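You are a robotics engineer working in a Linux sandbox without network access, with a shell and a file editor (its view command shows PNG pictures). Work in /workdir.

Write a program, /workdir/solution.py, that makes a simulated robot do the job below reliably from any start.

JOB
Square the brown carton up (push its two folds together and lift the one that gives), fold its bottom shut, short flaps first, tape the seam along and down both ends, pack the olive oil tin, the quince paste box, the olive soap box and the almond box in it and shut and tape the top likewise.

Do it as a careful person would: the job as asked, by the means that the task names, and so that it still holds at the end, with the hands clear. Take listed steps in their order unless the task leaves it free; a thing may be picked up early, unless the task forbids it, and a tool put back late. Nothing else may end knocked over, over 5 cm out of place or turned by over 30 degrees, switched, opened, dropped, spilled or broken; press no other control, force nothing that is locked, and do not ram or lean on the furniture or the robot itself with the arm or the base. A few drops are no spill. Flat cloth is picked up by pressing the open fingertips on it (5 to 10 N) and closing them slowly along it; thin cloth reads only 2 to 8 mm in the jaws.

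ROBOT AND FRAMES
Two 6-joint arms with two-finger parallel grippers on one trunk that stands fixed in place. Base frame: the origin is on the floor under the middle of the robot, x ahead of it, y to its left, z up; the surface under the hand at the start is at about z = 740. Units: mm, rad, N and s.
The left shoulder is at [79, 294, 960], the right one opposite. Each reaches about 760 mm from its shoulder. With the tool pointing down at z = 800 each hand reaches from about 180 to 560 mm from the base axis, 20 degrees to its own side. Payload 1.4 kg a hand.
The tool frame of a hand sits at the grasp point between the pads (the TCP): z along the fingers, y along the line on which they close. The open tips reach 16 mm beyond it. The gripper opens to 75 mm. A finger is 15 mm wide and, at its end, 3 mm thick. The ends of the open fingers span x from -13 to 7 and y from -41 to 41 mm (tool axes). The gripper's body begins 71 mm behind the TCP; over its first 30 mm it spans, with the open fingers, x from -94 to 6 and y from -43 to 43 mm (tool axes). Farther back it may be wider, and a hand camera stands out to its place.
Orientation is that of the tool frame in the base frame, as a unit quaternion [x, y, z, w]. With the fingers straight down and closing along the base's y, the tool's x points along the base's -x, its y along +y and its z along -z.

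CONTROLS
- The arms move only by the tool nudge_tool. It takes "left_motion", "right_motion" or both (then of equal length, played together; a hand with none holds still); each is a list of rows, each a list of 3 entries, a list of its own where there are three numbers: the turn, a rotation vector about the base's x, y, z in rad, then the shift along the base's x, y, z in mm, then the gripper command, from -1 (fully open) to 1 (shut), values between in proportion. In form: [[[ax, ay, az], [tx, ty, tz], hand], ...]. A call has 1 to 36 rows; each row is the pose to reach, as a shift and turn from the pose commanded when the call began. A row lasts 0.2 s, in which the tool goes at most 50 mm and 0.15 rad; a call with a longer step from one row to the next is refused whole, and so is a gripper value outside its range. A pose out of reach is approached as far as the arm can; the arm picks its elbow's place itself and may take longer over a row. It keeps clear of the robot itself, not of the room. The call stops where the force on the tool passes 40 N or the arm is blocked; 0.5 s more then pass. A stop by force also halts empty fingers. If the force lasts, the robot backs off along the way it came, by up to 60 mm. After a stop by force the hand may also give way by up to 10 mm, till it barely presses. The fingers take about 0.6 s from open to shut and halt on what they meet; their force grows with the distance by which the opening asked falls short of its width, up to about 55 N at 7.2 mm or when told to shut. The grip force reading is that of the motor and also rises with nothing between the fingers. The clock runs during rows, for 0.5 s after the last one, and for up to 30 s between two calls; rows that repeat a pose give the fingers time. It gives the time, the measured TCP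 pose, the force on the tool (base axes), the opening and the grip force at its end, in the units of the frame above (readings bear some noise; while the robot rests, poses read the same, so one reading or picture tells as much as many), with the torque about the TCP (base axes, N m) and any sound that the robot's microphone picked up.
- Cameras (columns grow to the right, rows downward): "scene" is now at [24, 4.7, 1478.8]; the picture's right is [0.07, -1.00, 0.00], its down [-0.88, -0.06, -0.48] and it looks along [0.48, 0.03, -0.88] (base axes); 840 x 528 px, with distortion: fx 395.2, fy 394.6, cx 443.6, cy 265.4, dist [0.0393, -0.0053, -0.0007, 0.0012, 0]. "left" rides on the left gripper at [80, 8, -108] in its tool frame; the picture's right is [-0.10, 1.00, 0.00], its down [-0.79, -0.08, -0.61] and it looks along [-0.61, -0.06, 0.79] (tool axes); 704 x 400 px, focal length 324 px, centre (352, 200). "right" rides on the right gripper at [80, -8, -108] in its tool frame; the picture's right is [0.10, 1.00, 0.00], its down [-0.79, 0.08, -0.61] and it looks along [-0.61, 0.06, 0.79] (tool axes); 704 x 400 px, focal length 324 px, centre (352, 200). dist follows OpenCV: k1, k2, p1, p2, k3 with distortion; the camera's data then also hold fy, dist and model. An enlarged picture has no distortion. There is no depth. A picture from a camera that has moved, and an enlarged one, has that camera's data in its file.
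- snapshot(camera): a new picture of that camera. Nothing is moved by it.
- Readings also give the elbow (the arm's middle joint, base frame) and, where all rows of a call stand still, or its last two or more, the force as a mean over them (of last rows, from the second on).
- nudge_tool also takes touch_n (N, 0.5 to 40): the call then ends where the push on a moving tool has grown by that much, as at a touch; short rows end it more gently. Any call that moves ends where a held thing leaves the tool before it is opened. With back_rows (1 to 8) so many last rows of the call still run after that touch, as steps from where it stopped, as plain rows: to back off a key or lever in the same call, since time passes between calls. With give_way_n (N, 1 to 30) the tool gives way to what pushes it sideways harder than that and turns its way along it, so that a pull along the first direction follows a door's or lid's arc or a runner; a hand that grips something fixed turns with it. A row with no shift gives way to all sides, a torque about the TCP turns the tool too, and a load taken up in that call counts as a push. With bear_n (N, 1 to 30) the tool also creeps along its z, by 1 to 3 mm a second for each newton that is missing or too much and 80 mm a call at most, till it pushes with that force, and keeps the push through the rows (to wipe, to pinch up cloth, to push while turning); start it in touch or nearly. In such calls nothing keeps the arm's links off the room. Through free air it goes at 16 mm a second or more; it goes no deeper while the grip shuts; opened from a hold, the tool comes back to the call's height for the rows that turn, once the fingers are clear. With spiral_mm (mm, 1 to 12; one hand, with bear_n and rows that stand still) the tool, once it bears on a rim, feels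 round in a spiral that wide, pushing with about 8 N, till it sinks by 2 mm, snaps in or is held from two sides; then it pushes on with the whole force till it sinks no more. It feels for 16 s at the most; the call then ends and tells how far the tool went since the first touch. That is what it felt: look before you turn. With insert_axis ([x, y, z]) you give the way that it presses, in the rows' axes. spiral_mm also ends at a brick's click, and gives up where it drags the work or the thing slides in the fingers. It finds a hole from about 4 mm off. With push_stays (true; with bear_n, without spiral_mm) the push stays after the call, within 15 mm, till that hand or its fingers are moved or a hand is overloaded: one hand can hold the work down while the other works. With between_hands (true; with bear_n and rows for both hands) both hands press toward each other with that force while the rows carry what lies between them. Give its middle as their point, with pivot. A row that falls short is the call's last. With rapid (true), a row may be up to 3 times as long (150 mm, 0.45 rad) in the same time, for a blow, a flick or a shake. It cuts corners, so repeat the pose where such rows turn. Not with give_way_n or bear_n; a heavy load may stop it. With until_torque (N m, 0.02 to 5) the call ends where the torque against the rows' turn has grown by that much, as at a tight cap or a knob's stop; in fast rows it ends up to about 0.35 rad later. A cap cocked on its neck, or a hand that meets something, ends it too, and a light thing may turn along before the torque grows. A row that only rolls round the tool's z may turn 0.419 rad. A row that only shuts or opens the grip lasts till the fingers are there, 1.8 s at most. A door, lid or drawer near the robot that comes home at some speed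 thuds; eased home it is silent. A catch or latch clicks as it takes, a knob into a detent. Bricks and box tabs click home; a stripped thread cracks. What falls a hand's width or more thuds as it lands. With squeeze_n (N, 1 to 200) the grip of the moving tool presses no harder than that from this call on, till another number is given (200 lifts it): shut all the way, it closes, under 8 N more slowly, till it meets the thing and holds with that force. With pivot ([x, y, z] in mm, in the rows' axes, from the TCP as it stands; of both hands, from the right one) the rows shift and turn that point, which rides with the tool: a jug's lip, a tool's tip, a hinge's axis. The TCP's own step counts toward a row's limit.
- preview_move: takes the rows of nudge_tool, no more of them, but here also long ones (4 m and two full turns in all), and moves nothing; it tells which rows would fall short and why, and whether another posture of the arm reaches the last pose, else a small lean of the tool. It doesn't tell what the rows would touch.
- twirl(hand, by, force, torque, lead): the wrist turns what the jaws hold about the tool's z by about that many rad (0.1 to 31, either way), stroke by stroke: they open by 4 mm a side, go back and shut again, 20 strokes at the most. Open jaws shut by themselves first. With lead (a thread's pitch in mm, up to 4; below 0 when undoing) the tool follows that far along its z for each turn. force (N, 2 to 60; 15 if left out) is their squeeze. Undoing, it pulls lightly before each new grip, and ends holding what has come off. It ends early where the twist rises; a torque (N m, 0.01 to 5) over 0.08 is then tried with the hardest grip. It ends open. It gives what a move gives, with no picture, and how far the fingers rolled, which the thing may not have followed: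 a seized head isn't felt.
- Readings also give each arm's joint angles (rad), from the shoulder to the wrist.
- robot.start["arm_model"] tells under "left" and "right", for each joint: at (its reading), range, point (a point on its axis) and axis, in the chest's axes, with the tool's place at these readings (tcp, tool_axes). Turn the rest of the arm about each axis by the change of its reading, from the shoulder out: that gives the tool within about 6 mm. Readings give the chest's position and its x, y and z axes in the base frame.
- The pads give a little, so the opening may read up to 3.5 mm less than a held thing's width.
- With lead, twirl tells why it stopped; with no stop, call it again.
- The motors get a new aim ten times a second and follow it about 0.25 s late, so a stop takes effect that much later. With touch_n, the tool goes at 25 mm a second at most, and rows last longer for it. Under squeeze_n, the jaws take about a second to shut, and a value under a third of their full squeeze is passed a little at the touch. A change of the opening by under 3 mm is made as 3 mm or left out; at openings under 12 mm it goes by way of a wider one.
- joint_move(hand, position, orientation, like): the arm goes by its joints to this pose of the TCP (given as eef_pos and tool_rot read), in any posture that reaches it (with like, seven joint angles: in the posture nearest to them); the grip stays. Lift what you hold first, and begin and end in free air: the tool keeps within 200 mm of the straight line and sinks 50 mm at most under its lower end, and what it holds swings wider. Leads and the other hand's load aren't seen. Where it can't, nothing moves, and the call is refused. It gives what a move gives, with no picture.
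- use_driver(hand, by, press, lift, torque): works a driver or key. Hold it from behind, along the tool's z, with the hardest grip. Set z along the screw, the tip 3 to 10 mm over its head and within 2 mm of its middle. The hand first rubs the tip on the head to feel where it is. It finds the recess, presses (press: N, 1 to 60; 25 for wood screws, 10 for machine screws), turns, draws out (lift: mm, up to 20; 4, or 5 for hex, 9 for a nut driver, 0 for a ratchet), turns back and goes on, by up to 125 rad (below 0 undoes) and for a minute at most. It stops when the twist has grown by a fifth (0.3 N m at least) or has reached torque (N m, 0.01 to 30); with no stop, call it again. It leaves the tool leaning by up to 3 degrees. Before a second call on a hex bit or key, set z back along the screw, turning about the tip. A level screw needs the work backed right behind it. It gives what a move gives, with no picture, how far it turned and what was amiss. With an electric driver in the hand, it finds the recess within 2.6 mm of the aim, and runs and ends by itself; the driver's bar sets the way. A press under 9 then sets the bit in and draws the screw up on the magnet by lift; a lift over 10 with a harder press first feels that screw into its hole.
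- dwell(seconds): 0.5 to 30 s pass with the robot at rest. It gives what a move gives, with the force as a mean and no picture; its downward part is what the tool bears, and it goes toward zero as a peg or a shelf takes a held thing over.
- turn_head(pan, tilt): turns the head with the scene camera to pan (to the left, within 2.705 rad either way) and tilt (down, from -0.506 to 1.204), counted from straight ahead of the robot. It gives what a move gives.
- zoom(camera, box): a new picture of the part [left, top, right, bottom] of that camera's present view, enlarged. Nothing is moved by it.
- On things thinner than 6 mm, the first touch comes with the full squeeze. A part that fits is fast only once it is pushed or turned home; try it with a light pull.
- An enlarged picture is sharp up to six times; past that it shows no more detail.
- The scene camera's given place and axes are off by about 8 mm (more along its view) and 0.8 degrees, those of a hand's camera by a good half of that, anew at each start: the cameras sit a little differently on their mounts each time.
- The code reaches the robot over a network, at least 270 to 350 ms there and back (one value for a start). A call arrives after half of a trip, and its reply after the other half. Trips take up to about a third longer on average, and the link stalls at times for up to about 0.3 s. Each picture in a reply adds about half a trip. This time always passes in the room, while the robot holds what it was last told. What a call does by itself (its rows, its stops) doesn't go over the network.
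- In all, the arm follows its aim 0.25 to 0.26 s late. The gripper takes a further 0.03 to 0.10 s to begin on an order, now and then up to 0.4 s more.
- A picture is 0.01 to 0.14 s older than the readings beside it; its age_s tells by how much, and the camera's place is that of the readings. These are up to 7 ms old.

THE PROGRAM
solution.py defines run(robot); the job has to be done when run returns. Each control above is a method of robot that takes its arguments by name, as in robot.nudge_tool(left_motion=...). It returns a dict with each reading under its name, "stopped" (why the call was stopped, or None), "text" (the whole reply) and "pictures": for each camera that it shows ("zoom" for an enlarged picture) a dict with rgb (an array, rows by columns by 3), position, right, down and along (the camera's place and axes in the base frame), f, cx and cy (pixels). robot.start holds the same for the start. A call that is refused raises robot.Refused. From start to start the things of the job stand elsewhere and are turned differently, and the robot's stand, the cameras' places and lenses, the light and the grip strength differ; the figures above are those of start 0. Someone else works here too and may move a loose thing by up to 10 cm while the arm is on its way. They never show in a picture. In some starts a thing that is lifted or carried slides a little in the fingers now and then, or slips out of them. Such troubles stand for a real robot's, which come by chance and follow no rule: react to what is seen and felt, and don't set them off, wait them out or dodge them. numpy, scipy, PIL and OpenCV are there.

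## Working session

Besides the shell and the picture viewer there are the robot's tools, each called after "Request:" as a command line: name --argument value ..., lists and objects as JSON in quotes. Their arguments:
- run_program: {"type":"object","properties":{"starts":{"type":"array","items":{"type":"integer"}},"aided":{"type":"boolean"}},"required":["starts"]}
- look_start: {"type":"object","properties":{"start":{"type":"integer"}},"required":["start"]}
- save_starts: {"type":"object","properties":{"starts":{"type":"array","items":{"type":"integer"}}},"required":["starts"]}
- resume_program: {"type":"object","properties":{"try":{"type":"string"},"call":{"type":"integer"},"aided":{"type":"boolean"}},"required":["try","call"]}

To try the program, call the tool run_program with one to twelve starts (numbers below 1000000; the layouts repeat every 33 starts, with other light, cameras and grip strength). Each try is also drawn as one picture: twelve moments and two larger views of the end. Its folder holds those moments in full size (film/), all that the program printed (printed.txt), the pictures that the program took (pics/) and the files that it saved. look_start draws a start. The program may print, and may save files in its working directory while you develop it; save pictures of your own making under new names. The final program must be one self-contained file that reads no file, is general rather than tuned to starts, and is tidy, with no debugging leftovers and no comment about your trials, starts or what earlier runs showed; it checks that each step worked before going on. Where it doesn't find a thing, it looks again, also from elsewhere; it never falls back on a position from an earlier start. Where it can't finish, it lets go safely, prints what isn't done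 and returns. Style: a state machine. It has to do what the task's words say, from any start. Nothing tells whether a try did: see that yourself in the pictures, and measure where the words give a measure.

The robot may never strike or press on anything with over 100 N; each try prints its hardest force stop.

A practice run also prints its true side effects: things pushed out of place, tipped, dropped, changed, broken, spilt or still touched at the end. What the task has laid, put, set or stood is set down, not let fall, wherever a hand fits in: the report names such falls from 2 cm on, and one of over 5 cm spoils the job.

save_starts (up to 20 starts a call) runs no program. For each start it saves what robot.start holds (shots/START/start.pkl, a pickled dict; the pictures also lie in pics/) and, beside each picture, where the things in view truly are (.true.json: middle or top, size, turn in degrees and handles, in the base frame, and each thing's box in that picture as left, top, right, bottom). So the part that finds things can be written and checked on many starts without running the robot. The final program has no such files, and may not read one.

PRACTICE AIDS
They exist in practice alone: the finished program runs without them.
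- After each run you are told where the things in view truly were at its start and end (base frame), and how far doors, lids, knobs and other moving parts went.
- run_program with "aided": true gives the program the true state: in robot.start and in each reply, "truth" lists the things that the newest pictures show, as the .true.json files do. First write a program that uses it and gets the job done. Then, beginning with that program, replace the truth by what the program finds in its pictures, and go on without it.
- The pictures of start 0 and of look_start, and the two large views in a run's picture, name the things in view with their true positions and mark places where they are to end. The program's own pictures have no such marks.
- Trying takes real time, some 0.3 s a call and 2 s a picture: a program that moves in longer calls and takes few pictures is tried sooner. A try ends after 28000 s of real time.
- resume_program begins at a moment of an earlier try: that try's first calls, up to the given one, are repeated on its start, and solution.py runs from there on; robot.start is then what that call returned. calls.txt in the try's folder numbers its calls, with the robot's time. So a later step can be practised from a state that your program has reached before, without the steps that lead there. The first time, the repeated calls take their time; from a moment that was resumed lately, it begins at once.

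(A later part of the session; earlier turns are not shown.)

```bash
cd /workdir; cat src/b_pic.py src/c_find.py
```

```text
# ---------------------------------------------------------------------------------------------- pictures

class Picture:
    """A picture with its camera. `mount` corrects the camera's pose: a shift and a turn in its own axes."""

    def __init__(self, data, mount=np.zeros(6)):
        self.data = data
        self.rgb = np.asarray(data['rgb'])
        axes = np.array([data['right'], data['down'], data['along']], float).T
        self.eye = vec(*data['position']) + axes @ mount[:3]
        self.axes = axes @ Rotation.from_rotvec(mount[3:], degrees=True).as_matrix()
        self.focal = vec(data['f'], data.get('fy', data['f']))
        self.centre = vec(data['cx'], data['cy'])
        self.lens = np.array(data.get('dist', np.zeros(5)), float)

    def project(self, points):
        d = (np.asarray(points) - self.eye) @ self.axes
        x, y = (np.clip(d[..., k] / np.maximum(d[..., 2], 1), -2, 2) for k in (0, 1))
        k1, k2, p1, p2, k3 = self.lens
        r = x * x + y * y
        scale = 1 + r * (k1 + r * (k2 + r * k3))
        return self.centre + self.focal * np.stack([x * scale + 2 * p1 * x * y + p2 * (r + 2 * x * x),
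                                                    y * scale + p1 * (r + 2 * y * y) + 2 * p2 * x * y], -1)

    def rays(self, pixels):
        flat = cv2.undistortPoints(((np.reshape(pixels, (-1, 1, 2)) - self.centre) / self.focal), np.eye(3), self.lens)
        return np.c_[flat[:, 0], np.ones(len(flat))] @ self.axes.T

    def on_level(self, pixels, z):
        rays = self.rays(pixels)
        return self.eye + rays * (z - self.eye[2]) / rays[:, 2:]

    def inside(self, pixels, border=1):
        return np.all((pixels >= border) & (pixels < vec(*self.rgb.shape[1::-1]) - 1 - border), -1)

    def sample(self, points, image=None):
        """The picture's colours (or another image's values) at points in space; black outside."""
        pixels = self.project(points).astype(np.float32)
        flat = pixels.reshape(-1, pixels.shape[-2], 2)
        values = cv2.remap(self.rgb if image is None else image, flat, None, cv2.INTER_LINEAR)
        return values.reshape(pixels.shape[:-1] + values.shape[2:])


class Grid:
    """A raster over the table, seen from above: rows run toward the robot and columns to its right."""

    def __init__(self, far, near, left, right, step):
        self.corner, self.step = vec(far, left), step
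        self.xy = np.stack(np.meshgrid(np.arange(far, near, -step), np.arange(left, right, -step), indexing='ij'), -1)

    def level(self, z):
        return np.concatenate([self.xy, np.full(self.xy.shape[:2] + (1,), z)], -1)

    def point(self, pixels):
        return self.corner - np.asarray(pixels, float)[..., ::-1] * self.step

    def pixel(self, xy):
        return ((self.corner - np.asarray(xy)[..., :2]) / self.step)[..., ::-1]


def chroma(rgb):
    rgb = rgb.astype(np.float32) + 10
    return np.log(rgb[..., [0, 2]] / rgb[..., 1:2])


def rise(value, low, high):
    return np.clip((value - low) / (high - low), 0, 1)


def disc(size):
    return cv2.getStructuringElement(cv2.MORPH_ELLIPSE, (int(size) | 1,) * 2)


WHITE_FROM_TABLE = vec(0.28, 0.06)
BENCH = Grid(1000, 150, 700, -900, 4)


def white_point(picture):
    """The chroma of white in this light, taken from the green table."""
    top = picture.sample(Grid(750, 350, 300, -500, 4).level(TABLE))
    colours = chroma(top[(top.max(-1) < 230) & (top.max(-1) > 40)])
    return np.median(colours[colours[:, 0] < -0.1], 0) + WHITE_FROM_TABLE


class View(Picture):
    """A picture that tells for each pixel, from 0 to 1, how well it fits the colours of the job."""

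    def __init__(self, data, mount, white):
        super().__init__(data, mount)
        smooth = cv2.GaussianBlur(self.rgb, (0, 0), 0.8)
        red, blue = np.moveaxis(chroma(smooth) - white.astype(np.float32), -1, 0)
        self.hue, self.strength = np.degrees(np.arctan2(blue, red)) % 360, np.hypot(red, blue)
        self.value = smooth.max(-1).astype(np.float32)
        self.burnt = rise(smooth.min(-1).astype(np.float32), 225, 245)
        self.table = self.tinted(165, 214, 0.09) * (1 - rise(self.strength, 0.5, 0.6))
        self.warm = self.tinted(268, 350, 0.13)
        self.pale = (1 - rise(self.strength, 0.1, 0.16)) * rise(self.value, 110, 140) * (1 - self.table)

    def tinted(self, low, high, strength):
        return (rise(self.hue, low - 5, low + 5) * rise(self.hue, high + 5, high - 5)
                * rise(self.strength, strength * 0.8, strength * 1.2) * rise(self.value, 15, 30))

    def mm(self, point):
        """Pixels to a millimetre at a point."""
        return self.focal[0] / ((point - self.eye) @ self.axes[:, 2])

    def cover(self, solids):
        """The window of the picture round some convex solids, and which of its pixels they cover."""
        outlines = [cv2.convexHull(np.round(self.project(points) * 8).astype(np.int32)) for points in solids]
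        corners = np.concatenate(outlines)[:, 0] // 8
        size = np.array(self.rgb.shape[1::-1])
        low = np.clip(corners.min(0), 0, size - 1)
        high = np.clip(corners.max(0) + 2, low + 1, size)
        mask = np.zeros((high - low)[::-1], np.uint8)
        for outline in outlines:
            cv2.fillConvexPoly(mask, outline - (low * 8).astype(np.int32), 1, shift=3)
        return np.s_[low[1]:high[1], low[0]:high[0]], mask

    def mask(self, solids, grow=0):
        full = np.zeros(self.rgb.shape[:2], np.uint8)
        if len(solids):
            window, mask = self.cover(solids)
            full[window] = mask
        return cv2.dilate(full, disc(2 * grow + 1)).astype(np.float32)

    def total(self, weights, solids):
        window, mask = self.cover(solids)
        return cv2.mean(weights[window], mask)[0] * cv2.countNonZero(mask)

    def share(self, weights, solids):
        window, mask = self.cover(solids)
        return cv2.mean(weights[window], mask)[0]

    def bared(self, before, solids):
        """The width of a band across the solids in which the table shows now, and did not before."""
        inner = self.mask(solids)
        change = np.abs(cv2.blur(self.rgb.astype(np.float32) - before.rgb, (5, 5))).max(-1)
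        area = np.sum(inner * self.table * (1 - before.tinted(160, 214, 0.05)) * rise(change, 8, 16))
        return area / np.sqrt(max(inner.sum(), 1)) / self.mm(solids[0][0])

    def around(self, weights, solids, width):
        """The mean weight in a band of some millimetres round the solids."""
        pixels = self.mm(solids[0][0])
        band = self.mask(solids, (width + 3) * pixels) - self.mask(solids, 3 * pixels)
        return float(np.sum(band * weights) / max(band.sum(), 1))


def climb(score, start, steps, rounds):
    """A local maximum of score, by steps along each parameter that are halved from round to round."""
    best, steps = np.array(start, float), np.array(steps, float)
    top = score(best)
    for _ in range(rounds):
        for _ in range(12):
            before = top
            for step in np.diag(steps)[steps > 0]:
                for trial in (best + step, best - step):
                    value = score(trial)
                    if value > top:
                        best, top = trial, value
                        break
            if top == before:
                break
        steps /= 2
    return top, best


def best_of(score, starts, steps, keep=4, rounds=5):
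    """The best maximum that is reached from the most promising starts."""
    starts = sorted(starts, key=lambda start: -score(np.array(start, float)))[:keep]
    rough = max((climb(score, start, steps, 2) for start in starts), key=lambda result: result[0])
    return climb(score, rough[1], np.array(steps) / 2, rounds - 1)[1]


def peaks(view, weights, z, size, count):
    """The places, at a height, round which most weight lies within a size."""
    dense = cv2.GaussianBlur(view.sample(BENCH.level(z), weights), (0, 0), size / BENCH.step / 3)
    found = []
    for _ in range(count):
        _, top, _, pixel = cv2.minMaxLoc(dense)
        if top > 0.05:
            found.append(BENCH.point(pixel))
            cv2.circle(dense, pixel, int(size / BENCH.step), 0, -1)
    return found


def block(low, high):
    return np.array([(x, y, z) for x in (low[0], high[0]) for y in (low[1], high[1]) for z in (low[2], high[2])], float)


def placed(place, solids):
    return [points @ place.R.T + vec(place.x, place.y, 0) for points in solids]


# ---------------------------------------------------------------------------------------------- table

def find_table(view):
    """The table's near left corner."""
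    green = (view.sample(BENCH.level(TABLE), view.table) > 0.5).astype(np.uint8)
    green = cv2.morphologyEx(cv2.morphologyEx(green, cv2.MORPH_CLOSE, disc(3)), cv2.MORPH_OPEN, disc(9))
    labels, _ = ndimage.label(green)
    sizes = np.bincount(labels.ravel())[1:] * BENCH.step ** 2
    top = np.isin(labels, np.flatnonzero(sizes > 200 ** 2) + 1)
    if not top.any():
        raise Trouble('the table is not in sight')
    near = np.percentile(np.where(top, BENCH.xy[..., 0], np.inf).min(0)[top.any(0)], 45)
    left = np.median(np.where(top, BENCH.xy[..., 1], -np.inf).max(1)[top.any(1) & (BENCH.xy[:, 0, 0] > near)])
    return vec(near, left)


def card_patch(left, right, low, high):
    """A part of the leaning card, counted from the middle of its foot."""
    return np.array([(0.83 * up, y, TABLE + up) for y in (left, right) for up in (low, high)])


CARD = card_patch(230, -230, -9, 243)
DRAWINGS = [card_patch(y + 37, y - 37, *row) for y in (-155, -51, 51, 155) for row in ((26, 66), (133, 177))]


def find_card(view, hidden):
    """The corners of the card with the drawings that stands behind the work, if there is one."""
    drawn = view.warm * (1 - hidden) - 0.6
    paper = 0.2 * view.pale - view.table - hidden

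    def score(values):
        place = Place(*values)
        return 3 * view.total(drawn, placed(place, DRAWINGS)) + view.total(paper, placed(place, [CARD]))

    starts = [(x, y, 0) for x in range(600, 900, 30) for y in range(-450, 100, 35)]
    place = Place(*best_of(score, starts, (16, 16, 5), keep=8))
    return placed(place, [CARD]) if view.share(drawn, placed(place, DRAWINGS)) > 0 else []


# ---------------------------------------------------------------------------------------------- goods

class Good(NamedTuple):
    name: str
    length: float
    width: float
    height: float

    def solid(self):
        return block((-self.length / 2, -self.width / 2, TABLE), (self.length / 2, self.width / 2, TABLE + self.height))

    def on_edge(self):
        return self._replace(width=self.height, height=self.width)


TIN = Good('olive oil tin', 114, 55, 38)
QUINCE = Good('quince paste box', 90, 56, 32)
SOAP = Good('olive soap box', 80, 52, 30)
ALMOND = Good('almond box', 88, 54, 38)
GOODS = (TIN, QUINCE, SOAP, ALMOND)


def good_colour(view, good):
    if good.name == ALMOND.name:
        return view.tinted(100, 160, 0.15)
    if good.name == TIN.name:
        return np.maximum(view.tinted(214, 270, 0.17), view.tinted(206, 270, 0.11) * rise(view.value, 150, 170))
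    if good.name == QUINCE.name:
        return view.tinted(275, 355, 0.38)
    bright = np.maximum(view.pale, view.burnt)
    glare = cv2.morphologyEx(bright, cv2.MORPH_OPEN, disc(80 * view.mm(vec(500, 0, TABLE))))
    cream = view.tinted(245, 350, 0.08) * (1 - rise(view.strength, 0.36, 0.46))
    return np.maximum(bright * (1 - cv2.dilate(glare, disc(9))), cream)


def find_good(view, good, hidden, seeds=None):
    """Where a good lies on the table. Pixels in `hidden` belong to other things."""
    own = good_colour(view, good) * (1 - hidden)
    weights = own - view.table * (1 - own) * (1 - hidden)

    def solids(values):
        return placed(Place(*values), [good.solid()])

    def fit(seed):
        values = best_of(lambda v: view.total(weights, solids(v)),
                         [(*seed, yaw) for yaw in range(0, 180, 15)], (10, 10, 12), keep=3)
        lettering = min(view.share(view.pale * (1 - own), solids(values)), 0.2)
        grade = view.share(weights, solids(values)) + lettering - view.around(own, solids(values), 12)
        return grade, Place(*values)

    if seeds is None:
        seeds = peaks(view, own, TABLE + good.height / 2, good.length, 5)
    return max(map(fit, seeds), default=(0, None), key=lambda result: result[0])


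# ---------------------------------------------------------------------------------------------- tape gun

def drum(x, y, radius, half):
    return np.array([(x + radius * cos(a), y + radius * sin(a), z) for a in range(0, 360, 20) for z in (-half, half)])


# The gun's axes: the origin in the middle of its roller, x along the handle, y toward the roll's side.
ROLL, HUB, ROLLER = drum(106, 62, 54, 25), drum(106, 62, 37, 25), drum(0, 0, 13, 28)
HANDLE = block((166, 26, -16), (291, 50, 16))
BAND = np.concatenate([drum(0, 0, 13, 24), drum(100, 10, 1, 24), drum(61, 92, 1, 24)])
GUN_HEIGHT, GUN_CENTRE = 769.0, (141, -51)


def lying_gun(place):
    """The roller's place and the axes of a gun that lies on its side."""
    return vec(place.x, place.y, GUN_HEIGHT), place.R @ rot_x(180)


def gun_solids(place):
    roller, G = lying_gun(place)
    return [roller + points @ G.T for points in (ROLL, HANDLE, ROLLER)]


def find_gun(view, hidden):
    """The gun on the table: the place of its roller, turned along its handle."""
    orange = view.tinted(275, 355, 0.25) * (1 - hidden)
    green = view.tinted(185, 240, 0.34) * (1 - hidden)
    dark = rise(view.value, 90, 60) * (1 - view.table)
    plain = view.table * (1 - green)
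    parts = ((orange - plain, ROLL), (2 * (green - orange), HUB[::2]), (green - plain, HANDLE), (dark - plain, ROLLER))

    def origin(values):
        return Place(*values).shifted(-106, 62)

    def solids(values, points):
        roller, G = lying_gun(origin(values))
        return [roller + points @ G.T]

    def fit(seed):
        values = best_of(lambda v: sum(view.total(weights, solids(v, points)) for weights, points in parts),
                         [(*seed, yaw) for yaw in range(0, 360, 10)], (10, 10, 8), keep=3)
        return min(view.share(parts[0][0], solids(values, ROLL)) * 1.5, view.share(parts[2][0], solids(values, HANDLE))), origin(values)

    return max(map(fit, peaks(view, orange, GUN_HEIGHT, 110, 3)), default=(0, None), key=lambda result: result[0])


def find_roller(view, roller, G):
    """Where the roller of the held gun is, beginning from where it should be. The depth is taken as given."""
    orange = view.tinted(275, 355, 0.45)
    weights = orange - (1 - orange) * rise(view.value, 45, 70) - 0.2
    ray = unit(roller - view.eye)
    across = unit(np.cross(ray, Z))

    def origin(values):
        return roller + across * values[0] + np.cross(ray, across) * values[1]

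    def solids(values):
        return [origin(values) + points @ (rot(ray, values[2]) @ G).T for points in (ROLL, BAND)]

    starts = [(x, y, 0) for x in range(-50, 51, 10) for y in range(-50, 51, 10)]
    values = best_of(lambda v: view.total(weights, solids(v)[:1]) + 2 * view.total(weights, solids(v)[1:]), starts, (5, 5, 3))
    return view.share(orange, solids(values)[1:]), origin(values)


# ---------------------------------------------------------------------------------------------- carton

# The carton's axes: y along its length. Its flaps are listed as near, far, left and right, and their angles
# count from upright (0) to shut (90).
HALF_LONG, HALF_WIDE, FLAP = 113.5, 78.0, 75.0
INWARD = (X, -X, -Y, Y)
FLAT = block((-126, -187, TABLE + 5), (126, 187, TABLE + 7))
SLITS = [block((x, 35, TABLE + 9), (x + 70, 39, TABLE + 9)) for x in (-123, 53)]
ON_SIDE = [block((-125, -HALF_LONG, TABLE), (53, HALF_LONG, TABLE + 2 * HALF_WIDE))]


def sleeve(opening):
    """The lying carton, opened up to an angle (90 is square)."""
    bottom = block((-125, -HALF_LONG, TABLE), (125, HALF_LONG, TABLE))[::2]
    return [np.concatenate([bottom, bottom + 2 * HALF_WIDE * (Z * sin(opening) - Y * cos(opening))])]


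def flap(index, top, angle):
    """The corners of a flap: the two on its hinge, then the two on its free edge."""
    inward = INWARD[index]
    depth, half = (HALF_WIDE - 1, HALF_LONG - 3) if index < 2 else (HALF_LONG - 1, HALF_WIDE - 4)
    hinge, along = Z * top - inward * depth, np.cross(Z, inward) * half
    edge = hinge + (Z * cos(angle) + inward * sin(angle)) * FLAP
    return np.array([hinge - along, hinge + along, edge + along, edge - along])


def standing(top, angles):
    return [block((-HALF_WIDE, -HALF_LONG, TABLE), (HALF_WIDE, HALF_LONG, top)),
            *(flap(index, top, angle) for index, angle in enumerate(angles))]


def fit_carton(view, hidden, shape, starts, steps=()):
    """Fits the outline of shape(*values) to the picture. Gives a grade, the place and the values."""
    own = view.warm * (1 - hidden)
    weights = own - view.table * (1 - hidden) - view.pale * (1 - view.burnt)

    def solids(values):
        return placed(Place(*values[:3]), shape(*values[3:]))

    values = best_of(lambda v: view.total(weights, solids(v)), starts, (12, 12, 6, *steps), rounds=6)
    spoilt = view.share(view.table, solids(values)) + view.around(own, solids(values), 15)
    seen = view.share(np.maximum(view.warm, view.burnt), solids(values))
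    return seen - 2 * spoilt, Place(*values[:3]), values[3:]


def tape_holds(view, carton, hinge):
    """Whether the tape, which is of a stronger colour than the card, lies along the seam and well down the left end."""
    def strength(x, y, z):
        return ndimage.map_coordinates(view.strength, view.project(carton.at(x, y, hinge + z)[None])[:, ::-1].T, order=1)[0]

    def excess(y, z):
        return min(strength(x, y, z) for x in (-6, 6)) - min(strength(x, y, z) for x in (-55, 55))

    return (all(excess(y, 4) > 0.07 for y in range(-104, 105, 13))
            and all(excess(HALF_LONG, z) > 0.18 for z in (-16, -24, -32)))


def find_flat(view, hidden):
    """The flat carton: its middle, turned so that y points to the fold of the upper short wall."""
    brown = view.warm * (1 - hidden) * (1 - rise(view.strength, 0.42, 0.55))
    starts = [(*seed, yaw) for seed in peaks(view, brown, TABLE, 300, 3) for yaw in range(0, 180, 10)]
    if not starts:
        return 0, None
    grade, place, _ = fit_carton(view, hidden, lambda: [FLAT], starts)
    place = min((place, place.shifted(0, 0, 180)), key=lambda p: view.share(view.value, placed(p, SLITS)))
    return grade, place._replace(yaw=wrap(place.yaw))
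```

```bash
cd /workdir; cat src/d_eyes.py src/e_plan.py src/z_dev.py; cat lg tl sh
```

```text
# ---------------------------------------------------------------------------------------------- cameras

GRAIN = Grid(950, 180, 500, -700, 2)
HEAD_TILT = 0.96


def matches(first, second):
    """The pixels at which two pictures show the same specks of the table."""
    level = GRAIN.level(TABLE)
    tops = [picture.sample(level).astype(np.float32) for picture in (first, second)]
    logs = [np.log(top.mean(2) + 8) for top in tops]
    a, b = (np.clip(128 + 300 * (cv2.GaussianBlur(g, (0, 0), 1) - cv2.GaussianBlur(g, (0, 0), 6)), 0, 255)
            .astype(np.uint8) for g in logs)
    red, green, blue = np.moveaxis(tops[0], -1, 0)
    table = ((green > red * 1.12) & (blue > red * 1.05) & (green > blue * 0.95)).astype(np.float32)
    usable = cv2.blur(table, (17, 17)) > 0.8
    for picture in (first, second):
        usable &= picture.inside(picture.project(level), 15)
    specks = cv2.goodFeaturesToTrack(a, 400, 0.02, 6, mask=usable.astype(np.uint8), blockSize=7)
    if specks is None:
        raise Trouble('the table is not in sight')
    there, found, _ = cv2.calcOpticalFlowPyrLK(a, b, specks, None, winSize=(17, 17), maxLevel=2)
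    back, again, _ = cv2.calcOpticalFlowPyrLK(b, a, there, None, winSize=(17, 17), maxLevel=2)
    good = (found & again).ravel().astype(bool) & (np.linalg.norm((back - specks)[:, 0], axis=1) < 0.3)
    return [picture.project(np.c_[GRAIN.point(pixels[good, 0]), np.full(good.sum(), TABLE)])
            for picture, pixels in ((first, specks), (second, there))]


def find_mount(first, others):
    """How the scene camera sits on the head, from pictures of the table with the head turned."""
    pairs = [matches(first, other) for other in others]

    def misfit(mount):
        base = Picture(first.data, mount)
        errors = [(Picture(other.data, mount).project(base.on_level(here, TABLE)) - there).ravel()
                  for other, (here, there) in zip(others, pairs) if len(here)]
        return np.concatenate(errors + [0.3 * mount / vec(8, 8, 12, 1, 1, 1)])

    rough = least_squares(misfit, np.zeros(6), loss='soft_l1', f_scale=0.3).x
    return least_squares(misfit, rough, loss='cauchy', f_scale=0.3).x


class Eyes:
    """Takes pictures with the scene camera."""

    def __init__(self, robot):
        self.robot = robot
        self.mount = np.zeros(6)
        self.white = self.head = self.whole = self.box = self.last = None

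    def picture(self, pan, tilt=HEAD_TILT):
        if self.head != (pan, tilt):
            self.robot.turn_head(pan=pan, tilt=tilt)
            self.head = pan, tilt
        self.whole = Picture(self.robot.snapshot(camera='scene')['pictures']['scene'], self.mount)
        return self.whole

    def calibrate(self):
        self.mount = np.zeros(6)
        *others, first = (self.picture(*head) for head in ((0.5, 1.07), (-0.5, 1.07), (0.0, 0.75), (0.0, 1.07)))
        self.mount = find_mount(first, others)
        self.white = white_point(first)

    def view(self, pan=0.0):
        self.box, self.last = None, View(self.picture(pan).data, self.mount, self.white)
        return self.last

    def close_up(self, points, border=40):
        """An enlarged view that shows the points and some millimetres round them."""
        points = np.concatenate([points + shift for shift in block([-border] * 3, [border] * 3)])
        for pan in (0.0, np.radians(bearing(points.mean(0)))):
            if self.head != (pan, HEAD_TILT):
                self.picture(pan)
            pixels = self.whole.project(points)
            if self.whole.inside(pixels).all():
                break
        frame = vec(*self.whole.rgb.shape[1::-1])
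        size = frame * np.clip(np.max(np.ptp(pixels, axis=0) / frame), 0.2, 1)
        low = np.clip((pixels.min(0) + pixels.max(0) - size) / 2, 0, frame - size)
        self.box = [int(value) for value in (*low, *(low + size))]
        return self.again()

    def again(self):
        """The last view, taken anew."""
        if not self.box:
            return self.view(self.head[0])
        self.last = View(self.robot.zoom(camera='scene', box=self.box)['pictures']['zoom'], self.mount, self.white)
        return self.last


# ---------------------------------------------------------------------------------------------- making room

PACKING = Place(420, 12, 0)


class Patch(NamedTuple):
    """A rectangle on the table, or an array of them."""
    x: np.ndarray
    y: np.ndarray
    yaw: np.ndarray
    half_x: np.ndarray
    half_y: np.ndarray

    def extent(self, heading):
        return self.half_x * abs(cos(heading - self.yaw)) + self.half_y * abs(sin(heading - self.yaw))

    def gap(self, other):
        headings = (self.yaw, self.yaw + 90, other.yaw, other.yaw + 90)
        return np.max(np.broadcast_arrays(*(abs((other.x - self.x) * cos(h) + (other.y - self.y) * sin(h))
                                            - self.extent(h) - other.extent(h) for h in headings)), 0)

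    def clear_of(self, others, room):
        return np.all([self.gap(other) > room for other in others], 0)


def good_patch(good, place):
    return Patch(*place, good.length / 2 + 2, good.width / 2)


def flat_patch(place):
    return Patch(*place, 126, 187)


def next_good(goods):
    """The first of them in the order of packing."""
    return min(goods, key=GOODS.index)


def left_reach(place):
    return np.hypot(place.x - SHOULDER['left'][0], place.y - SHOULDER['left'][1])


class Shift(NamedTuple):
    """One good is to be carried or, where the fingers can't take it, dragged to a place."""
    good: Good
    goal: Place
    carried: bool


class Parking:
    """Plans how the goods get out of the way of the work, to where the left hand can take them for packing.

    Its tests take a place or an array of places, and some millimetres to spare.
    """

    def __init__(self, corner, work, carton, tall):
        self.corner, self.carton, self.tall = corner, carton, tall
        self.work_area = [Patch(500, -320, 0, 500, 500), Patch(work.x - 5, work.y, 0, 105, 295)] if work else []
        self.rng = np.random.default_rng(0)
        self.shifts, self.expected = [], {}

    def parked(self, good, place, spare=0):
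        return good_patch(good, place).clear_of(self.work_area, spare)

    def graspable(self, good, place, others, spare=0):
        reach = left_reach(place)
        return ((reach > 230 + spare) & (reach < 510 - spare) & Patch(*place, 36, 48).clear_of(others, spare)
                & Patch(*place, 105, 70).clear_of(self.tall, spare))

    def packable(self, good, place, others, spare=0):
        carton = Patch(*PACKING, HALF_WIDE, HALF_LONG + 5)
        return self.graspable(good, place, others, spare) & Patch(*place, 105, 70).clear_of([carton], spare)

    def rim(self, good, place):
        """How far the middle half of a good is from the table's edges."""
        patch = good_patch(good, place)
        return np.minimum(place.x - self.corner[0] - patch.extent(0) / 2, self.corner[1] - place.y - patch.extent(90) / 2)

    def draggable(self, good, start, goal, others):
        way = np.degrees(np.arctan2(goal.y - start.y, goal.x - start.x))
        patch = good_patch(good, start)
        length = np.hypot(goal.x - start.x, goal.y - start.y) + patch.extent(way)
        lane = Patch(start.x + cos(way) * length / 2, start.y + sin(way) * length / 2, way, length / 2,
                     np.maximum(patch.extent(way + 90), good_patch(good, goal).extent(way + 90)))
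        return lane.clear_of(others + [self.carton], 2) & (left_reach(goal) > 260) & (left_reach(goal) < 680)

    @staticmethod
    def others(good, places):
        return [good_patch(other, place) for other, place in places.items() if other != good]

    def some_shift(self, good, places, count=400):
        """A shift of a good to a place that is picked by chance among the useful ones."""
        start, others = places[good], self.others(good, places)
        carried = bool(self.graspable(good, start, others)) and self.rng.random() < 0.85
        x, y = self.rng.uniform(self.corner[0], 700, count), self.rng.uniform(-50, self.corner[1], count)
        swing = np.degrees(np.arctan2(y - SHOULDER['left'][1], x - SHOULDER['left'][0])) - outward('left', start.xy)
        goals = Place(x, y, self.rng.choice([90, 90, 90, 0, 45, 135], count) if carried else start.yaw + swing)
        spare = 6 if carried else 14
        graspable = self.graspable(good, goals, others, spare)
        rim = self.rim(good, goals)
        possible = ((rim > 18) & good_patch(good, goals).clear_of(others + [self.carton], 6 + spare)
                    & (graspable if carried else self.draggable(good, start, goals, others)))
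        worth = (2 * self.parked(good, goals, spare) + 0.8 * graspable + 0.4 * self.packable(good, goals, others, spare)
                 + self.rng.uniform(0, 0.5) * rise(rim, 20, 70) + self.rng.normal(0, 0.002, 2) @ np.array(goals[:2]))
        if not possible.any():
            return None
        best = np.argmax(np.where(possible, worth, -np.inf))
        return Shift(good, Place(*(float(values[best]) for values in goals)), carried)

    def unready(self, places, spare=0):
        """The goods that are in the way, or the next one to be packed if it can't be taken."""
        first = next_good(places)
        return ([good for good, place in places.items() if not self.parked(good, place, spare)]
                or [first][:not self.packable(first, places[first], self.others(first, places), spare)])

    def later_shifts(self, places):
        places, count = dict(places), 0
        for good in [good for good in GOODS if good in places]:
            count += not self.packable(good, places[good], self.others(good, places), 3)
            del places[good]
        return count

    def plan(self, places, tries=150):
        """The shortest series of shifts that was found."""
        best, lowest = None, np.inf
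        for attempt in range(8 * tries):
            now, shifts, cost = dict(places), [], 0.0
            while (unready := self.unready(now, 5)) and cost + len(unready) < min(lowest, 14):
                choice = unready if self.rng.random() < 0.85 else list(now)
                shift = self.some_shift(choice[self.rng.integers(len(choice))], now)
                if shift:
                    cost += ((1 if shift.carried else 1.2) + norm(shift.goal.xy - now[shift.good].xy) / 2000
                             + 0.5 * rise(self.rim(shift.good, shift.goal), 60, 20))
                    now[shift.good] = shift.goal
                    shifts.append(shift)
                elif self.rng.random() < 0.2:
                    break
            if not unready and (cost := cost + 1.2 * self.later_shifts(now)) < lowest:
                best, lowest = shifts, cost
            if best is not None and attempt >= tries:
                return best
        raise Trouble('there is no room to put the goods aside')

    def next_shift(self, places):
        """What to do next, or None if all is ready. A plan is kept as long as the goods lie as it expects."""
        if not self.unready(places):
            return None
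        if not (self.shifts and all(place.near(self.expected[good], 10, 12) for good, place in places.items())):
            self.shifts, self.expected = self.plan(places), dict(places)
        shift = self.shifts.pop(0)
        self.expected[shift.good] = shift.goal
        return shift


def flat_route(start, goal, far, right):
    """Places that lead the flat carton toward a goal, with its edges kept short of `far` and left of `right`."""
    goal = goal._replace(yaw=start.yaw + np.clip(goal.yaw - start.yaw, -48, 48))
    route = [start.toward(goal, share) for share in np.linspace(0.15, 1, 7)]
    return [Place(min(place.x, far - flat_patch(place).extent(0)), max(place.y, right + flat_patch(place).extent(90)),
                  place.yaw) for place in route]


import sys, builtins, pickle, json, io, traceback
np.set_printoptions(suppress=True,precision=1,linewidth=200)
def print(*a):
    with open('log.txt','a') as f: builtins.print(*a,file=f)
class Spy:
    def __init__(s,robot): s._r=robot; s.start=robot.start; s.Refused=robot.Refused; s.n=0; s.truth={}; s.tag=''; s.t=0; s.job=None; s.all={}
    def __getattr__(s,name):
        f=getattr(s._r,name)
        def call(**k):
            s.n+=1; r=f(**k); s.t=r.get('t',s.t)
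            if name in('snapshot','zoom'):
                tr=r.get('truth',[]); tr=tr if isinstance(tr,list) else tr.get('things',[])
                s.truth={t['name']:t for t in tr}; s.all.update(s.truth); j=s.job
                with open('shots.jsonl','a') as o: o.write(json.dumps(dict(n=s.n,tag=s.tag,end=j.end.name,mount=j.eyes.mount.tolist(),white=None if j.eyes.white is None else j.eyes.white.tolist(),truth=s.truth,carton=j.carton and list(map(float,j.carton)),poses={h:[j.arms.pose(h).p.tolist(),j.arms.pose(h).R.tolist()] for h in SIDE}))+'\n')
            elif name!='turn_head':
                ex=[l[:110] if 'reach' not in l else l[:260] for l in r['text'].split('\n') if l and not l.startswith(('stops so','t:','left_','right_','chest','head pan','left joints','right joints'))]
                if ex: print('   >>',s.n,*ex)
            return r
        return call
class P_(pickle.Pickler):
    def persistent_id(s,o):
        if isinstance(o,Spy): return 'spy'
        if isinstance(o,type) and globals().get(o.__name__) is o and o.__module__==__name__: return o.__name__
        if o is BOTTOM: return 'BOTTOM'
        if o is TOP: return 'TOP'
def true_carton(T):
    f=T.get('brown carton')
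    if not f: return None
    p=Place(*f['centre'][:2],wrap(f['yaw']+90)); z=f['centre'][2]
    w=rot_z(p.yaw)@X; p=p._replace(yaw=wrap(p.yaw,180))
    if z<760: return Place(p.x,p.y,wrap(f['yaw']+90)) if abs(f['tilt'])<45 and 'flat' in T else p
    if z>880: return p
    return p.shifted(76.7 if z>840 else -76.7,0)
def flaps(T): return ' '.join(''.join(w[0] for w in n.split()[2:])+f"={t['now']:.0f}" for n,t in sorted(T.items()) if 'now' in t and 'carton' in n)
class Dev(Job):
    same=0
    def step(s,state):
        spy=s.arms.robot; spy.tag=state
        with open(f'state_{spy.n}.pkl','wb') as f: P_(f).dump((state,s.__dict__,spy.all))
        print(f'[{spy.n} t{spy.t:.0f}]',state)
        if STOP and STOP==state+(':'+s.end.name)*(':' in STOP) and spy.n>RESUME[1]: s.rest(); s.eyes.close_up(np.concatenate(placed(s.carton,s.shape))); print('   ',true_carton(spy.truth),flaps(spy.truth)); return None
        s.same=s.same+1 if getattr(s,'prev',0)==(state,len(s.goods)) else 0; s.prev=state,len(s.goods)
        if s.same>(12 if state=='clear' else 5): raise ValueError('loop')
        if s.resumed: state,s.resumed=s.resumed,None; return state
        return super().step(state)
    def let_go(s):
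        super().let_go(); s.troubles=getattr(s,'troubles',0)+1
        if s.troubles>=TROUBLES: s.eyes.view(); raise ValueError('troubles')
    def search(s,name,finder,least,around=None):
        def f(v):
            r=finder(v); s.grade=r[0]
            if r[0]<=least: print('    low grade',name,round(r[0],2),r[1] and vec(*r[1]))
            return r
        return super().search(name,f,least,around)
    def cmp(s,name,est,tr,extra='',always=True,per=180):
        if tr is None: print('   ',name,vec(*est),'no truth'); return est
        e=vec(est.x-tr.x,est.y-tr.y,wrap(est.yaw-tr.yaw,per)); bad=norm(e[:2])>8 or abs(e[2])>5
        if always or bad: print('   ',name,vec(*tr).round(),'err',e,f'g{s.grade:.2f}',extra,'BAD'*bool(bad))
        return tr if FIX and (norm(e[:2])>10 or abs(e[2])>8) else est
    def see_flat(s):
        super().see_flat(); t=s.arms.robot.truth.get('brown carton')
        s.carton=s.cmp('flat',s.carton,t and Place(*t['centre'][:2],t['yaw']).shifted(75,0,90),per=360)
    def see_good(s,g,view=None):
        s.grade=0; super().see_good(g,view); t=s.arms.robot.truth.get(g.name)
        if t: s.goods[g]=s.cmp(g.name,s.goods[g],Place(*t['centre'][:2],t['yaw']),f"tilt{t['tilt']}",False)
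    def see_carton(s,*a):
        v=super().see_carton(*a); T=s.arms.robot.truth; s.carton=s.cmp('carton',s.carton,true_carton(T),f"{v if len(v) else ''} t{T.get('brown carton',{}).get('tilt')} {flaps(T)}"); return v
    def on_its_side(s,o):
        v=super().on_its_side(o); T=s.arms.robot.truth; print('    side' if v else '    not side',vec(*s.carton).round(),f'g{s.grade:.2f}',T.get('brown carton',{}).get('centre'),true_carton(T) and vec(*true_carton(T)).round()); return v
    def see_gun(s):
        super().see_gun(); t=s.arms.robot.truth.get('green tape gun')
        s.cmp('gun',s.gun_place.shifted(141,-51,-180),t and Place(*t['centre'][:2],t['yaw']),f"tilt{t and t['tilt']}")
    def shift_good(s,sh):
        print('    shift',sh.good.name,'carry' if sh.carried else 'drag',vec(*s.goods[sh.good]).round(),vec(*sh.goal).round()); super().shift_good(sh)
    def approach(s,*a,**k):
        r=super().approach(*a,**k)
        if not r: print('    moved!',s.arms.robot.n)
        return r
    def true_roller(s):
        r,G=s.gun.felt(); g=s.arms.robot.truth.get('green tape gun')
        if not g: return None
        psi=bearing(G[:,2])+90; t=rot_z(psi)@X; d=vec(*g['handles'][0])-g['centre']; al=bearing((d@t,d[2]))+8.7
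        G2=rot(t,90-g['tilt'])@rot_z(psi-90)@rot_x(al)@np.roll(np.eye(3),1,0); true=vec(*g['centre'])-G2@vec(137,55,0)
        print('    roller off',(true-r)@s.carton.R,'slope',round(al),'tilt',g['tilt']); return true
    def see_roller(s):
        r=super().see_roller(); t=s.true_roller()
        if r is None: print('    no roller')
        elif t is not None:
            e=r-t; ray=unit(t-s.eyes.last.eye); print('    roller err',e@s.carton.R,'across',(e-ray*(e@ray))@s.carton.R)
        return r
def run(robot):
    spy=Spy(robot)
    if RESUME[0]:
        class U(pickle.Unpickler):
            def persistent_load(s,k): return spy if k=='spy' else globals()[k]
        state,d,spy.all=U(open(f'{RESUME[0]}/state_{RESUME[1]}.pkl','rb')).load(); job=Dev.__new__(Dev); job.__dict__={**Job(spy).__dict__,**d}; job.resumed=RESUME[2] or state; job.arms.__dict__.pop('heard',0); job.arms.sounds=set(); job.gun.grip=job.gun.grip if job.gun.held() else GUN_GRIP; spy.n=RESUME[1]
    else: job=Dev(spy); job.resumed=None
    spy.job=job
    try: job.run()
    except Exception: print(traceback.format_exc()[-(600,60)[isinstance(sys.exc_info()[1],ValueError)]:])
#!/bin/bash
# lg run [lines] : condensed log
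for d in /workdir/runs/$1*; do echo "== $(basename $d)"; python3 - $d/log.txt ${2:-200} "${3:-}" <<'P'
import sys,re
out=[];prev=None
for l in open(sys.argv[1]):
    l=l.rstrip()
    if re.search(r'heard: rip(, rip)*$',l) or '^^^' in l or not l.strip(): continue
    if l.startswith('  T ') or l.startswith('    gun') and 'BAD' not in l: continue
    if l.startswith('    gun') and 'BAD' not in l or 'roller err' in l: continue
    l=re.sub(r'out of reach, approached as far as the arm can: row \d+ \(','OOR(',l); l=re.sub(r'\(hand on something outside\).*|\(the readings.*| and [\d.]+ rad\)|\(1 is at the shoulder\)','',l)
    if 'BAD' not in l: l=re.sub(r'err \[.*?\] |t90|\b(r|l|b)w=\d+','',l)
    l=re.sub(r'\s+',' ',l).replace('[ ','[').replace('. ',' ').replace('.]',']').replace('carton [','[')
    k=re.sub(r'[\d.]+','',l)
    if k==prev and 'OOR' in l: continue
    prev=k
    if re.match(r'\w+: ',l): l='!! '+l[:60]
    if l.startswith('[') : out.append(re.sub(r' t\d+\]',']',l))
    elif out: out[-1]+=' |'+l[:150]
if sys.argv[3]: out=[o for o in out if re.search(sys.argv[3],o)]
print('\n'.join(o[:330] for o in out[-int(sys.argv[2]):]))
P
done
#!/bin/bash
# tl run [n]: taping log
for d in /workdir/runs/$1*; do echo "== $(basename $d)"; grep -v -E 'heard: [a-z, ]*$' $d/log.txt | tail -${2:-60} | cut -c1-170 | sed 's/  */ /g; s/\. / /g; s/\.\]/]/g; s/\[ /[/g'; done
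#!/usr/bin/env python3
# sh run cols width call...   montage of the pictures of these calls (fN: film frame; run:call switches the run)
import sys,glob; sys.path.insert(0,'/workdir/dev')
from h import *
r=sys.argv[1]; ims=[]
for c in sys.argv[4:]:
    if ':' in c: r,c=c.split(':')
    if c[0]=='f': fs=[(sorted(glob.glob(f'/workdir/runs/{r}*/film/*'))[int(c[1:])],c)]
    else:
        a,_,b=c.partition('-'); fs=[(s['file'],f"{s['run'][9:]} {s['n']} {s['tag']}") for s in shots(r) if int(a)<=s['n']<=int(b or a)]
    for f,t in fs:
        im=np.array(Image.open(f).convert('RGB')); w=int(sys.argv[3]); ims.append(label(cv2.resize(im,(w,im.shape[0]*w//im.shape[1]),interpolation=cv2.INTER_AREA),t))
save(ims,int(sys.argv[2]))
```

```bash
cd /workdir; cat dev/dtrace.py; ./tl 134 30; cat dev/ed.py
```

```text
_am=Arms.move
def _m(s,paths,*a,**k):
    try: _am(s,paths,*a,**k)
    finally:
      if s.robot.tag in DT and 'left' in paths:
        p=s.pose('left'); print('  D',s.robot.n,p.tips.round(),'tilt',round(np.degrees(np.arccos(-p.R[2,2]))),'lag',s.lag('left').round(),round(np.degrees(norm(rotvec(s.told['left'].R@p.R.T)))),'F',s.force('left').round(),'gap',s.gap('left'),s.reply['left_grip_force'],'bend',round(np.degrees(s.reply['left_joint angles'][3])-ELBOW_BEND))
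Arms.move=_m
DT=('clear',)
== 134_start54
[45 t0] survey
[45 t0] clear
 D 46 [321 517 995] tilt 25 lag [-3 -0 1] 1 F [2 1 2] gap 0.0 38.9 bend 85
 shift olive oil tin carry [394 -1 189] [361 270 45]
 D 49 [394 -2 846] tilt 7 lag [-2 1 -3] 0 F [-7 5 -1] gap 74.9 0.0 bend 54
 D 51 [395 -5 800] tilt 7 lag [-3 3 -7] 1 F [0 1 1] gap 74.9 0.1 bend 59
 D 52 [393 -4 782] tilt 7 lag [-3 6 -28] 2 F [3 -0 12] gap 74.8 0.0 bend 62
 D 53 [398 -14 782] tilt 9 lag [-8 14 -28] 4 F [-1 1 10] gap 0.0 14.2 bend 63
clear: the olive oil tin is not between the fingers
 D 54 [398 -6 784] tilt 8 lag [0 -8 -2] 1 F [-1 0 2] gap 25.0 0.1 bend 63
 D 55 [395 -8 848] tilt 8 lag [-2 -4 8] 1 F [1 0 -1] gap 25.0 0.0 bend 56
 D 56 [319 516 992] tilt 25 lag [-1 1 3] 1 F [2 1 2] gap 0.0 39.9 bend 86
 ^^^^^^^^^^^^^^^^^^^^^^^^^^^^
ValueError: troubles

def sub(f,*pairs):
    p=f'/workdir/src/{f}.py'; s=open(p).read()
    for a,b in zip(pairs[::2],pairs[1::2]):
        if isinstance(a,tuple):
            i=s.index(a[0]); j=s.index(a[1],i) if a[1] else len(s); s=s[:i]+b+s[j:]
        else:
            assert a in s,(f,a); s=s.replace(a,b)
    open(p,'w').write(s)
```

```bash
cd /workdir; ./lg 130_start52 70 | tail -55
```

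```text
== 130_start52
[0] survey | flat [516 -235 80] g0.94
[14] clear | shift almond box drag [609 126 70] [552 313 90]
[23] clear | shift quince paste box carry [455 184 2] [350 242 90]
[36] clear | shift olive oil tin carry [376 86 -2] [329 347 0]
[49] clear | shift olive soap box drag [495 21 130] [464 344 169]
[61] clear
[63] fetch | flat [516 -235 80] g0.98
[73] fetch | flat [506 -138 41] g0.96
[84] fetch | flat [509 -134 5] g0.96
[86] square
[100] stand | [500 -41 7] g0.98 [84] t0 | >> 105 left hand OOR(row 3: the arm would meet the robot's body; short by 16.0 mm | >> 113 left hand OOR(row 1: the arm can't take that pose from this posture; short by 0.0 mm
[115] start_short | [454 -80 13] g0.75 rbf=1 
[124] fold_short | [454 -77 11] g0.80 rbf=32 
[130] fold_long | [457 -77 11] g0.89 rbf=92 
[144] take_gun | [466 -70 12] g0.90 
[155] take_gun | [429 -70 53] g0.89 
[166] take_gun
[166] tape | roller off [-5.9 -7.9 -1.3] slope 85 tilt 88 | [429 -70 53] g0.89 [50.5] bbf=46 fbf=49 lbf=96 rbf=92 rtf=-0 | >> 205 heard: snap
[208] check_tape | [437 -76 55] g0.95 [84.6] bbf=90 fbf=90 lbf=96 rbf=92 rtf=-0 
[210] lay_gun
[221] turn_over | not side [440 -78 55] g0.94 [393.0, -139.0, 866.0] [437 -76 55]
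[235] turn_over | not side [464 -35 10] g0.94 [388.0, -47.0, 866.0] [464 -34 10]
[244] turn_over | side [433 -39 10] g0.95 [435.0, -39.0, 895.0] [435 -39 10]
[246] turn_upright | side [433 -39 10] g0.95 [435.0, -39.0, 895.0] [435 -39 10]
[254] turn_upright | not side [465 -15 -2] g0.89 [540.0, -14.0, 792.0] [463 -9 -4]
[256] pack | [463 -9 -4] g0.89 ltf=0
[265] pack | [427 21 1] g0.90 ltf=0 
[275] stow | >> 280 the left forearm leant on something, up to 5 N | >> 281 the left forearm leant on something, up to 5 N
[282] pack | [428 20 1] g0.90 ltf=0 
[292] stow
[299] pack | [439 19 1] g0.90 ltf=0 
[309] pack | [412 19 -1] g0.90 ltf=0 
[319] stow
[326] pack | [412 19 -1] g0.90 ltf=0 
[336] stow | >> 343 heard: thud, thud
[343] pack | [361 239 0] g0.80 bbf=90 btf=-1 fbf=90 ftf=0 lbf=90 ltf=0 
[345] fold_short | [361 239 0] g0.65 bbf=90 btf=-1 fbf=90 ftf=0 lbf=90 ltf=0 
[353] fold_short | [475 -63 6] g0.82 rtf=-0
[359] fold_long | [477 -79 6] g0.86  | >> 367 stopped in row 5 (left hand): the held thing left the tool; the commanded pose is now the measured one |!! fold_long: stopped in row 5 (left hand): the held thing left
[372] fold_long | [482 -88 3] g0.85  | >> 379 stopped in row 5 (left hand): the held thing left the tool; the commanded pose is now the measured one |!! fold_long: stopped in row 5 (left hand): the held thing left
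[384] fold_long | [486 -97 -1] g0.85  | >> 391 stopped in row 9 (left hand): the held thing left the tool; the commanded pose is now the measured one |!! fold_long: stopped in row 9 (left hand): the held thing left
[396] fold_long | [484 -108 -2] g0.85 rtf=61  | >> 403 stopped in row 8 (left hand): the held thing left the tool; the commanded pose is now the measured one |!! fold_long: stopped in row 8 (left hand): the held thing left
[408] fold_long | [478 -121 -4] g0.84 rtf=61  | >> 415 stopped in row 6 (left hand): the held thing left the tool; the commanded pose is now the measured one |!! fold_long: stopped in row 6 (left hand): the held thing left
[420] fold_long | [479 -131 -7] g0.84 rtf=61  | >> 427 stopped in row 5 (left hand): the held thing left the tool; the commanded pose is now the measured one |!! fold_long: stopped in row 5 (left hand): the held thing left |!! ValueError: troubles
```

```bash
cd /workdir; ls runs/130_start52; cat runs/130_start52/printed.txt | tail -20; sed -n 335,345p runs/130_start52/calls.txt | cut -c1-250; ./sh 130_start52 3 560 283 300 310 327 344
```

```text
calls.txt
film
film.png
log.txt
pics
printed.txt
shots.jsonl
solution.py
state_0.pkl
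state_100.pkl
state_115.pkl
state_124.pkl
state_130.pkl
state_14.pkl
state_144.pkl
state_155.pkl
state_166.pkl
state_208.pkl
state_210.pkl
state_221.pkl
state_23.pkl
state_235.pkl
state_244.pkl
state_246.pkl
state_254.pkl
state_256.pkl
state_265.pkl
state_275.pkl
state_282.pkl
state_292.pkl
state_299.pkl
state_309.pkl
state_319.pkl
state_326.pkl
state_336.pkl
state_343.pkl
state_345.pkl
state_353.pkl
state_359.pkl
state_36.pkl
state_372.pkl
state_384.pkl
state_396.pkl
state_408.pkl
state_420.pkl
state_49.pkl
state_61.pkl
state_63.pkl
state_73.pkl
state_84.pkl
state_86.pkl
335 836.9 s nudge_tool
336 838.8 s nudge_tool
337 844.6 s nudge_tool
338 848.5 s nudge_tool
339 851.0 s nudge_tool
340 853.5 s nudge_tool
341 855.6 s nudge_tool
342 857.4 s nudge_tool
343 862.3 s nudge_tool
344 868.2 s nudge_tool
345 868.5 s zoomTraceback (most recent call last):
  File "/workdir/./sh", line 13, in <module>
    save(ims,int(sys.argv[2]))
    ~~~~^^^^^^^^^^^^^^^^^^^^^^
  File "/workdir/dev/h.py", line 14, in save
    H=max(i.shape[0] for i in ims);W=max(i.shape[1] for i in ims)
ValueError: max() iterable argument is empty
```

View /workdir/m.png

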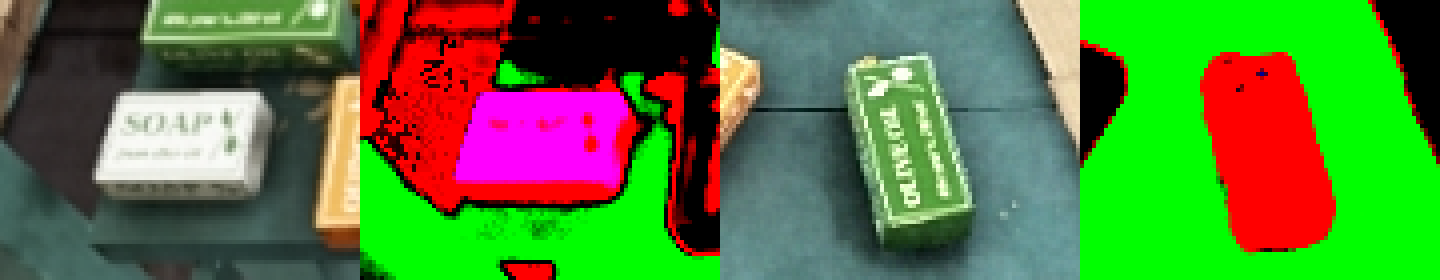

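```bash
cd /workdir; ./sh 130_start52 3 560 283-285 300-302 327-329 344-346
```

```text
(no output)
```

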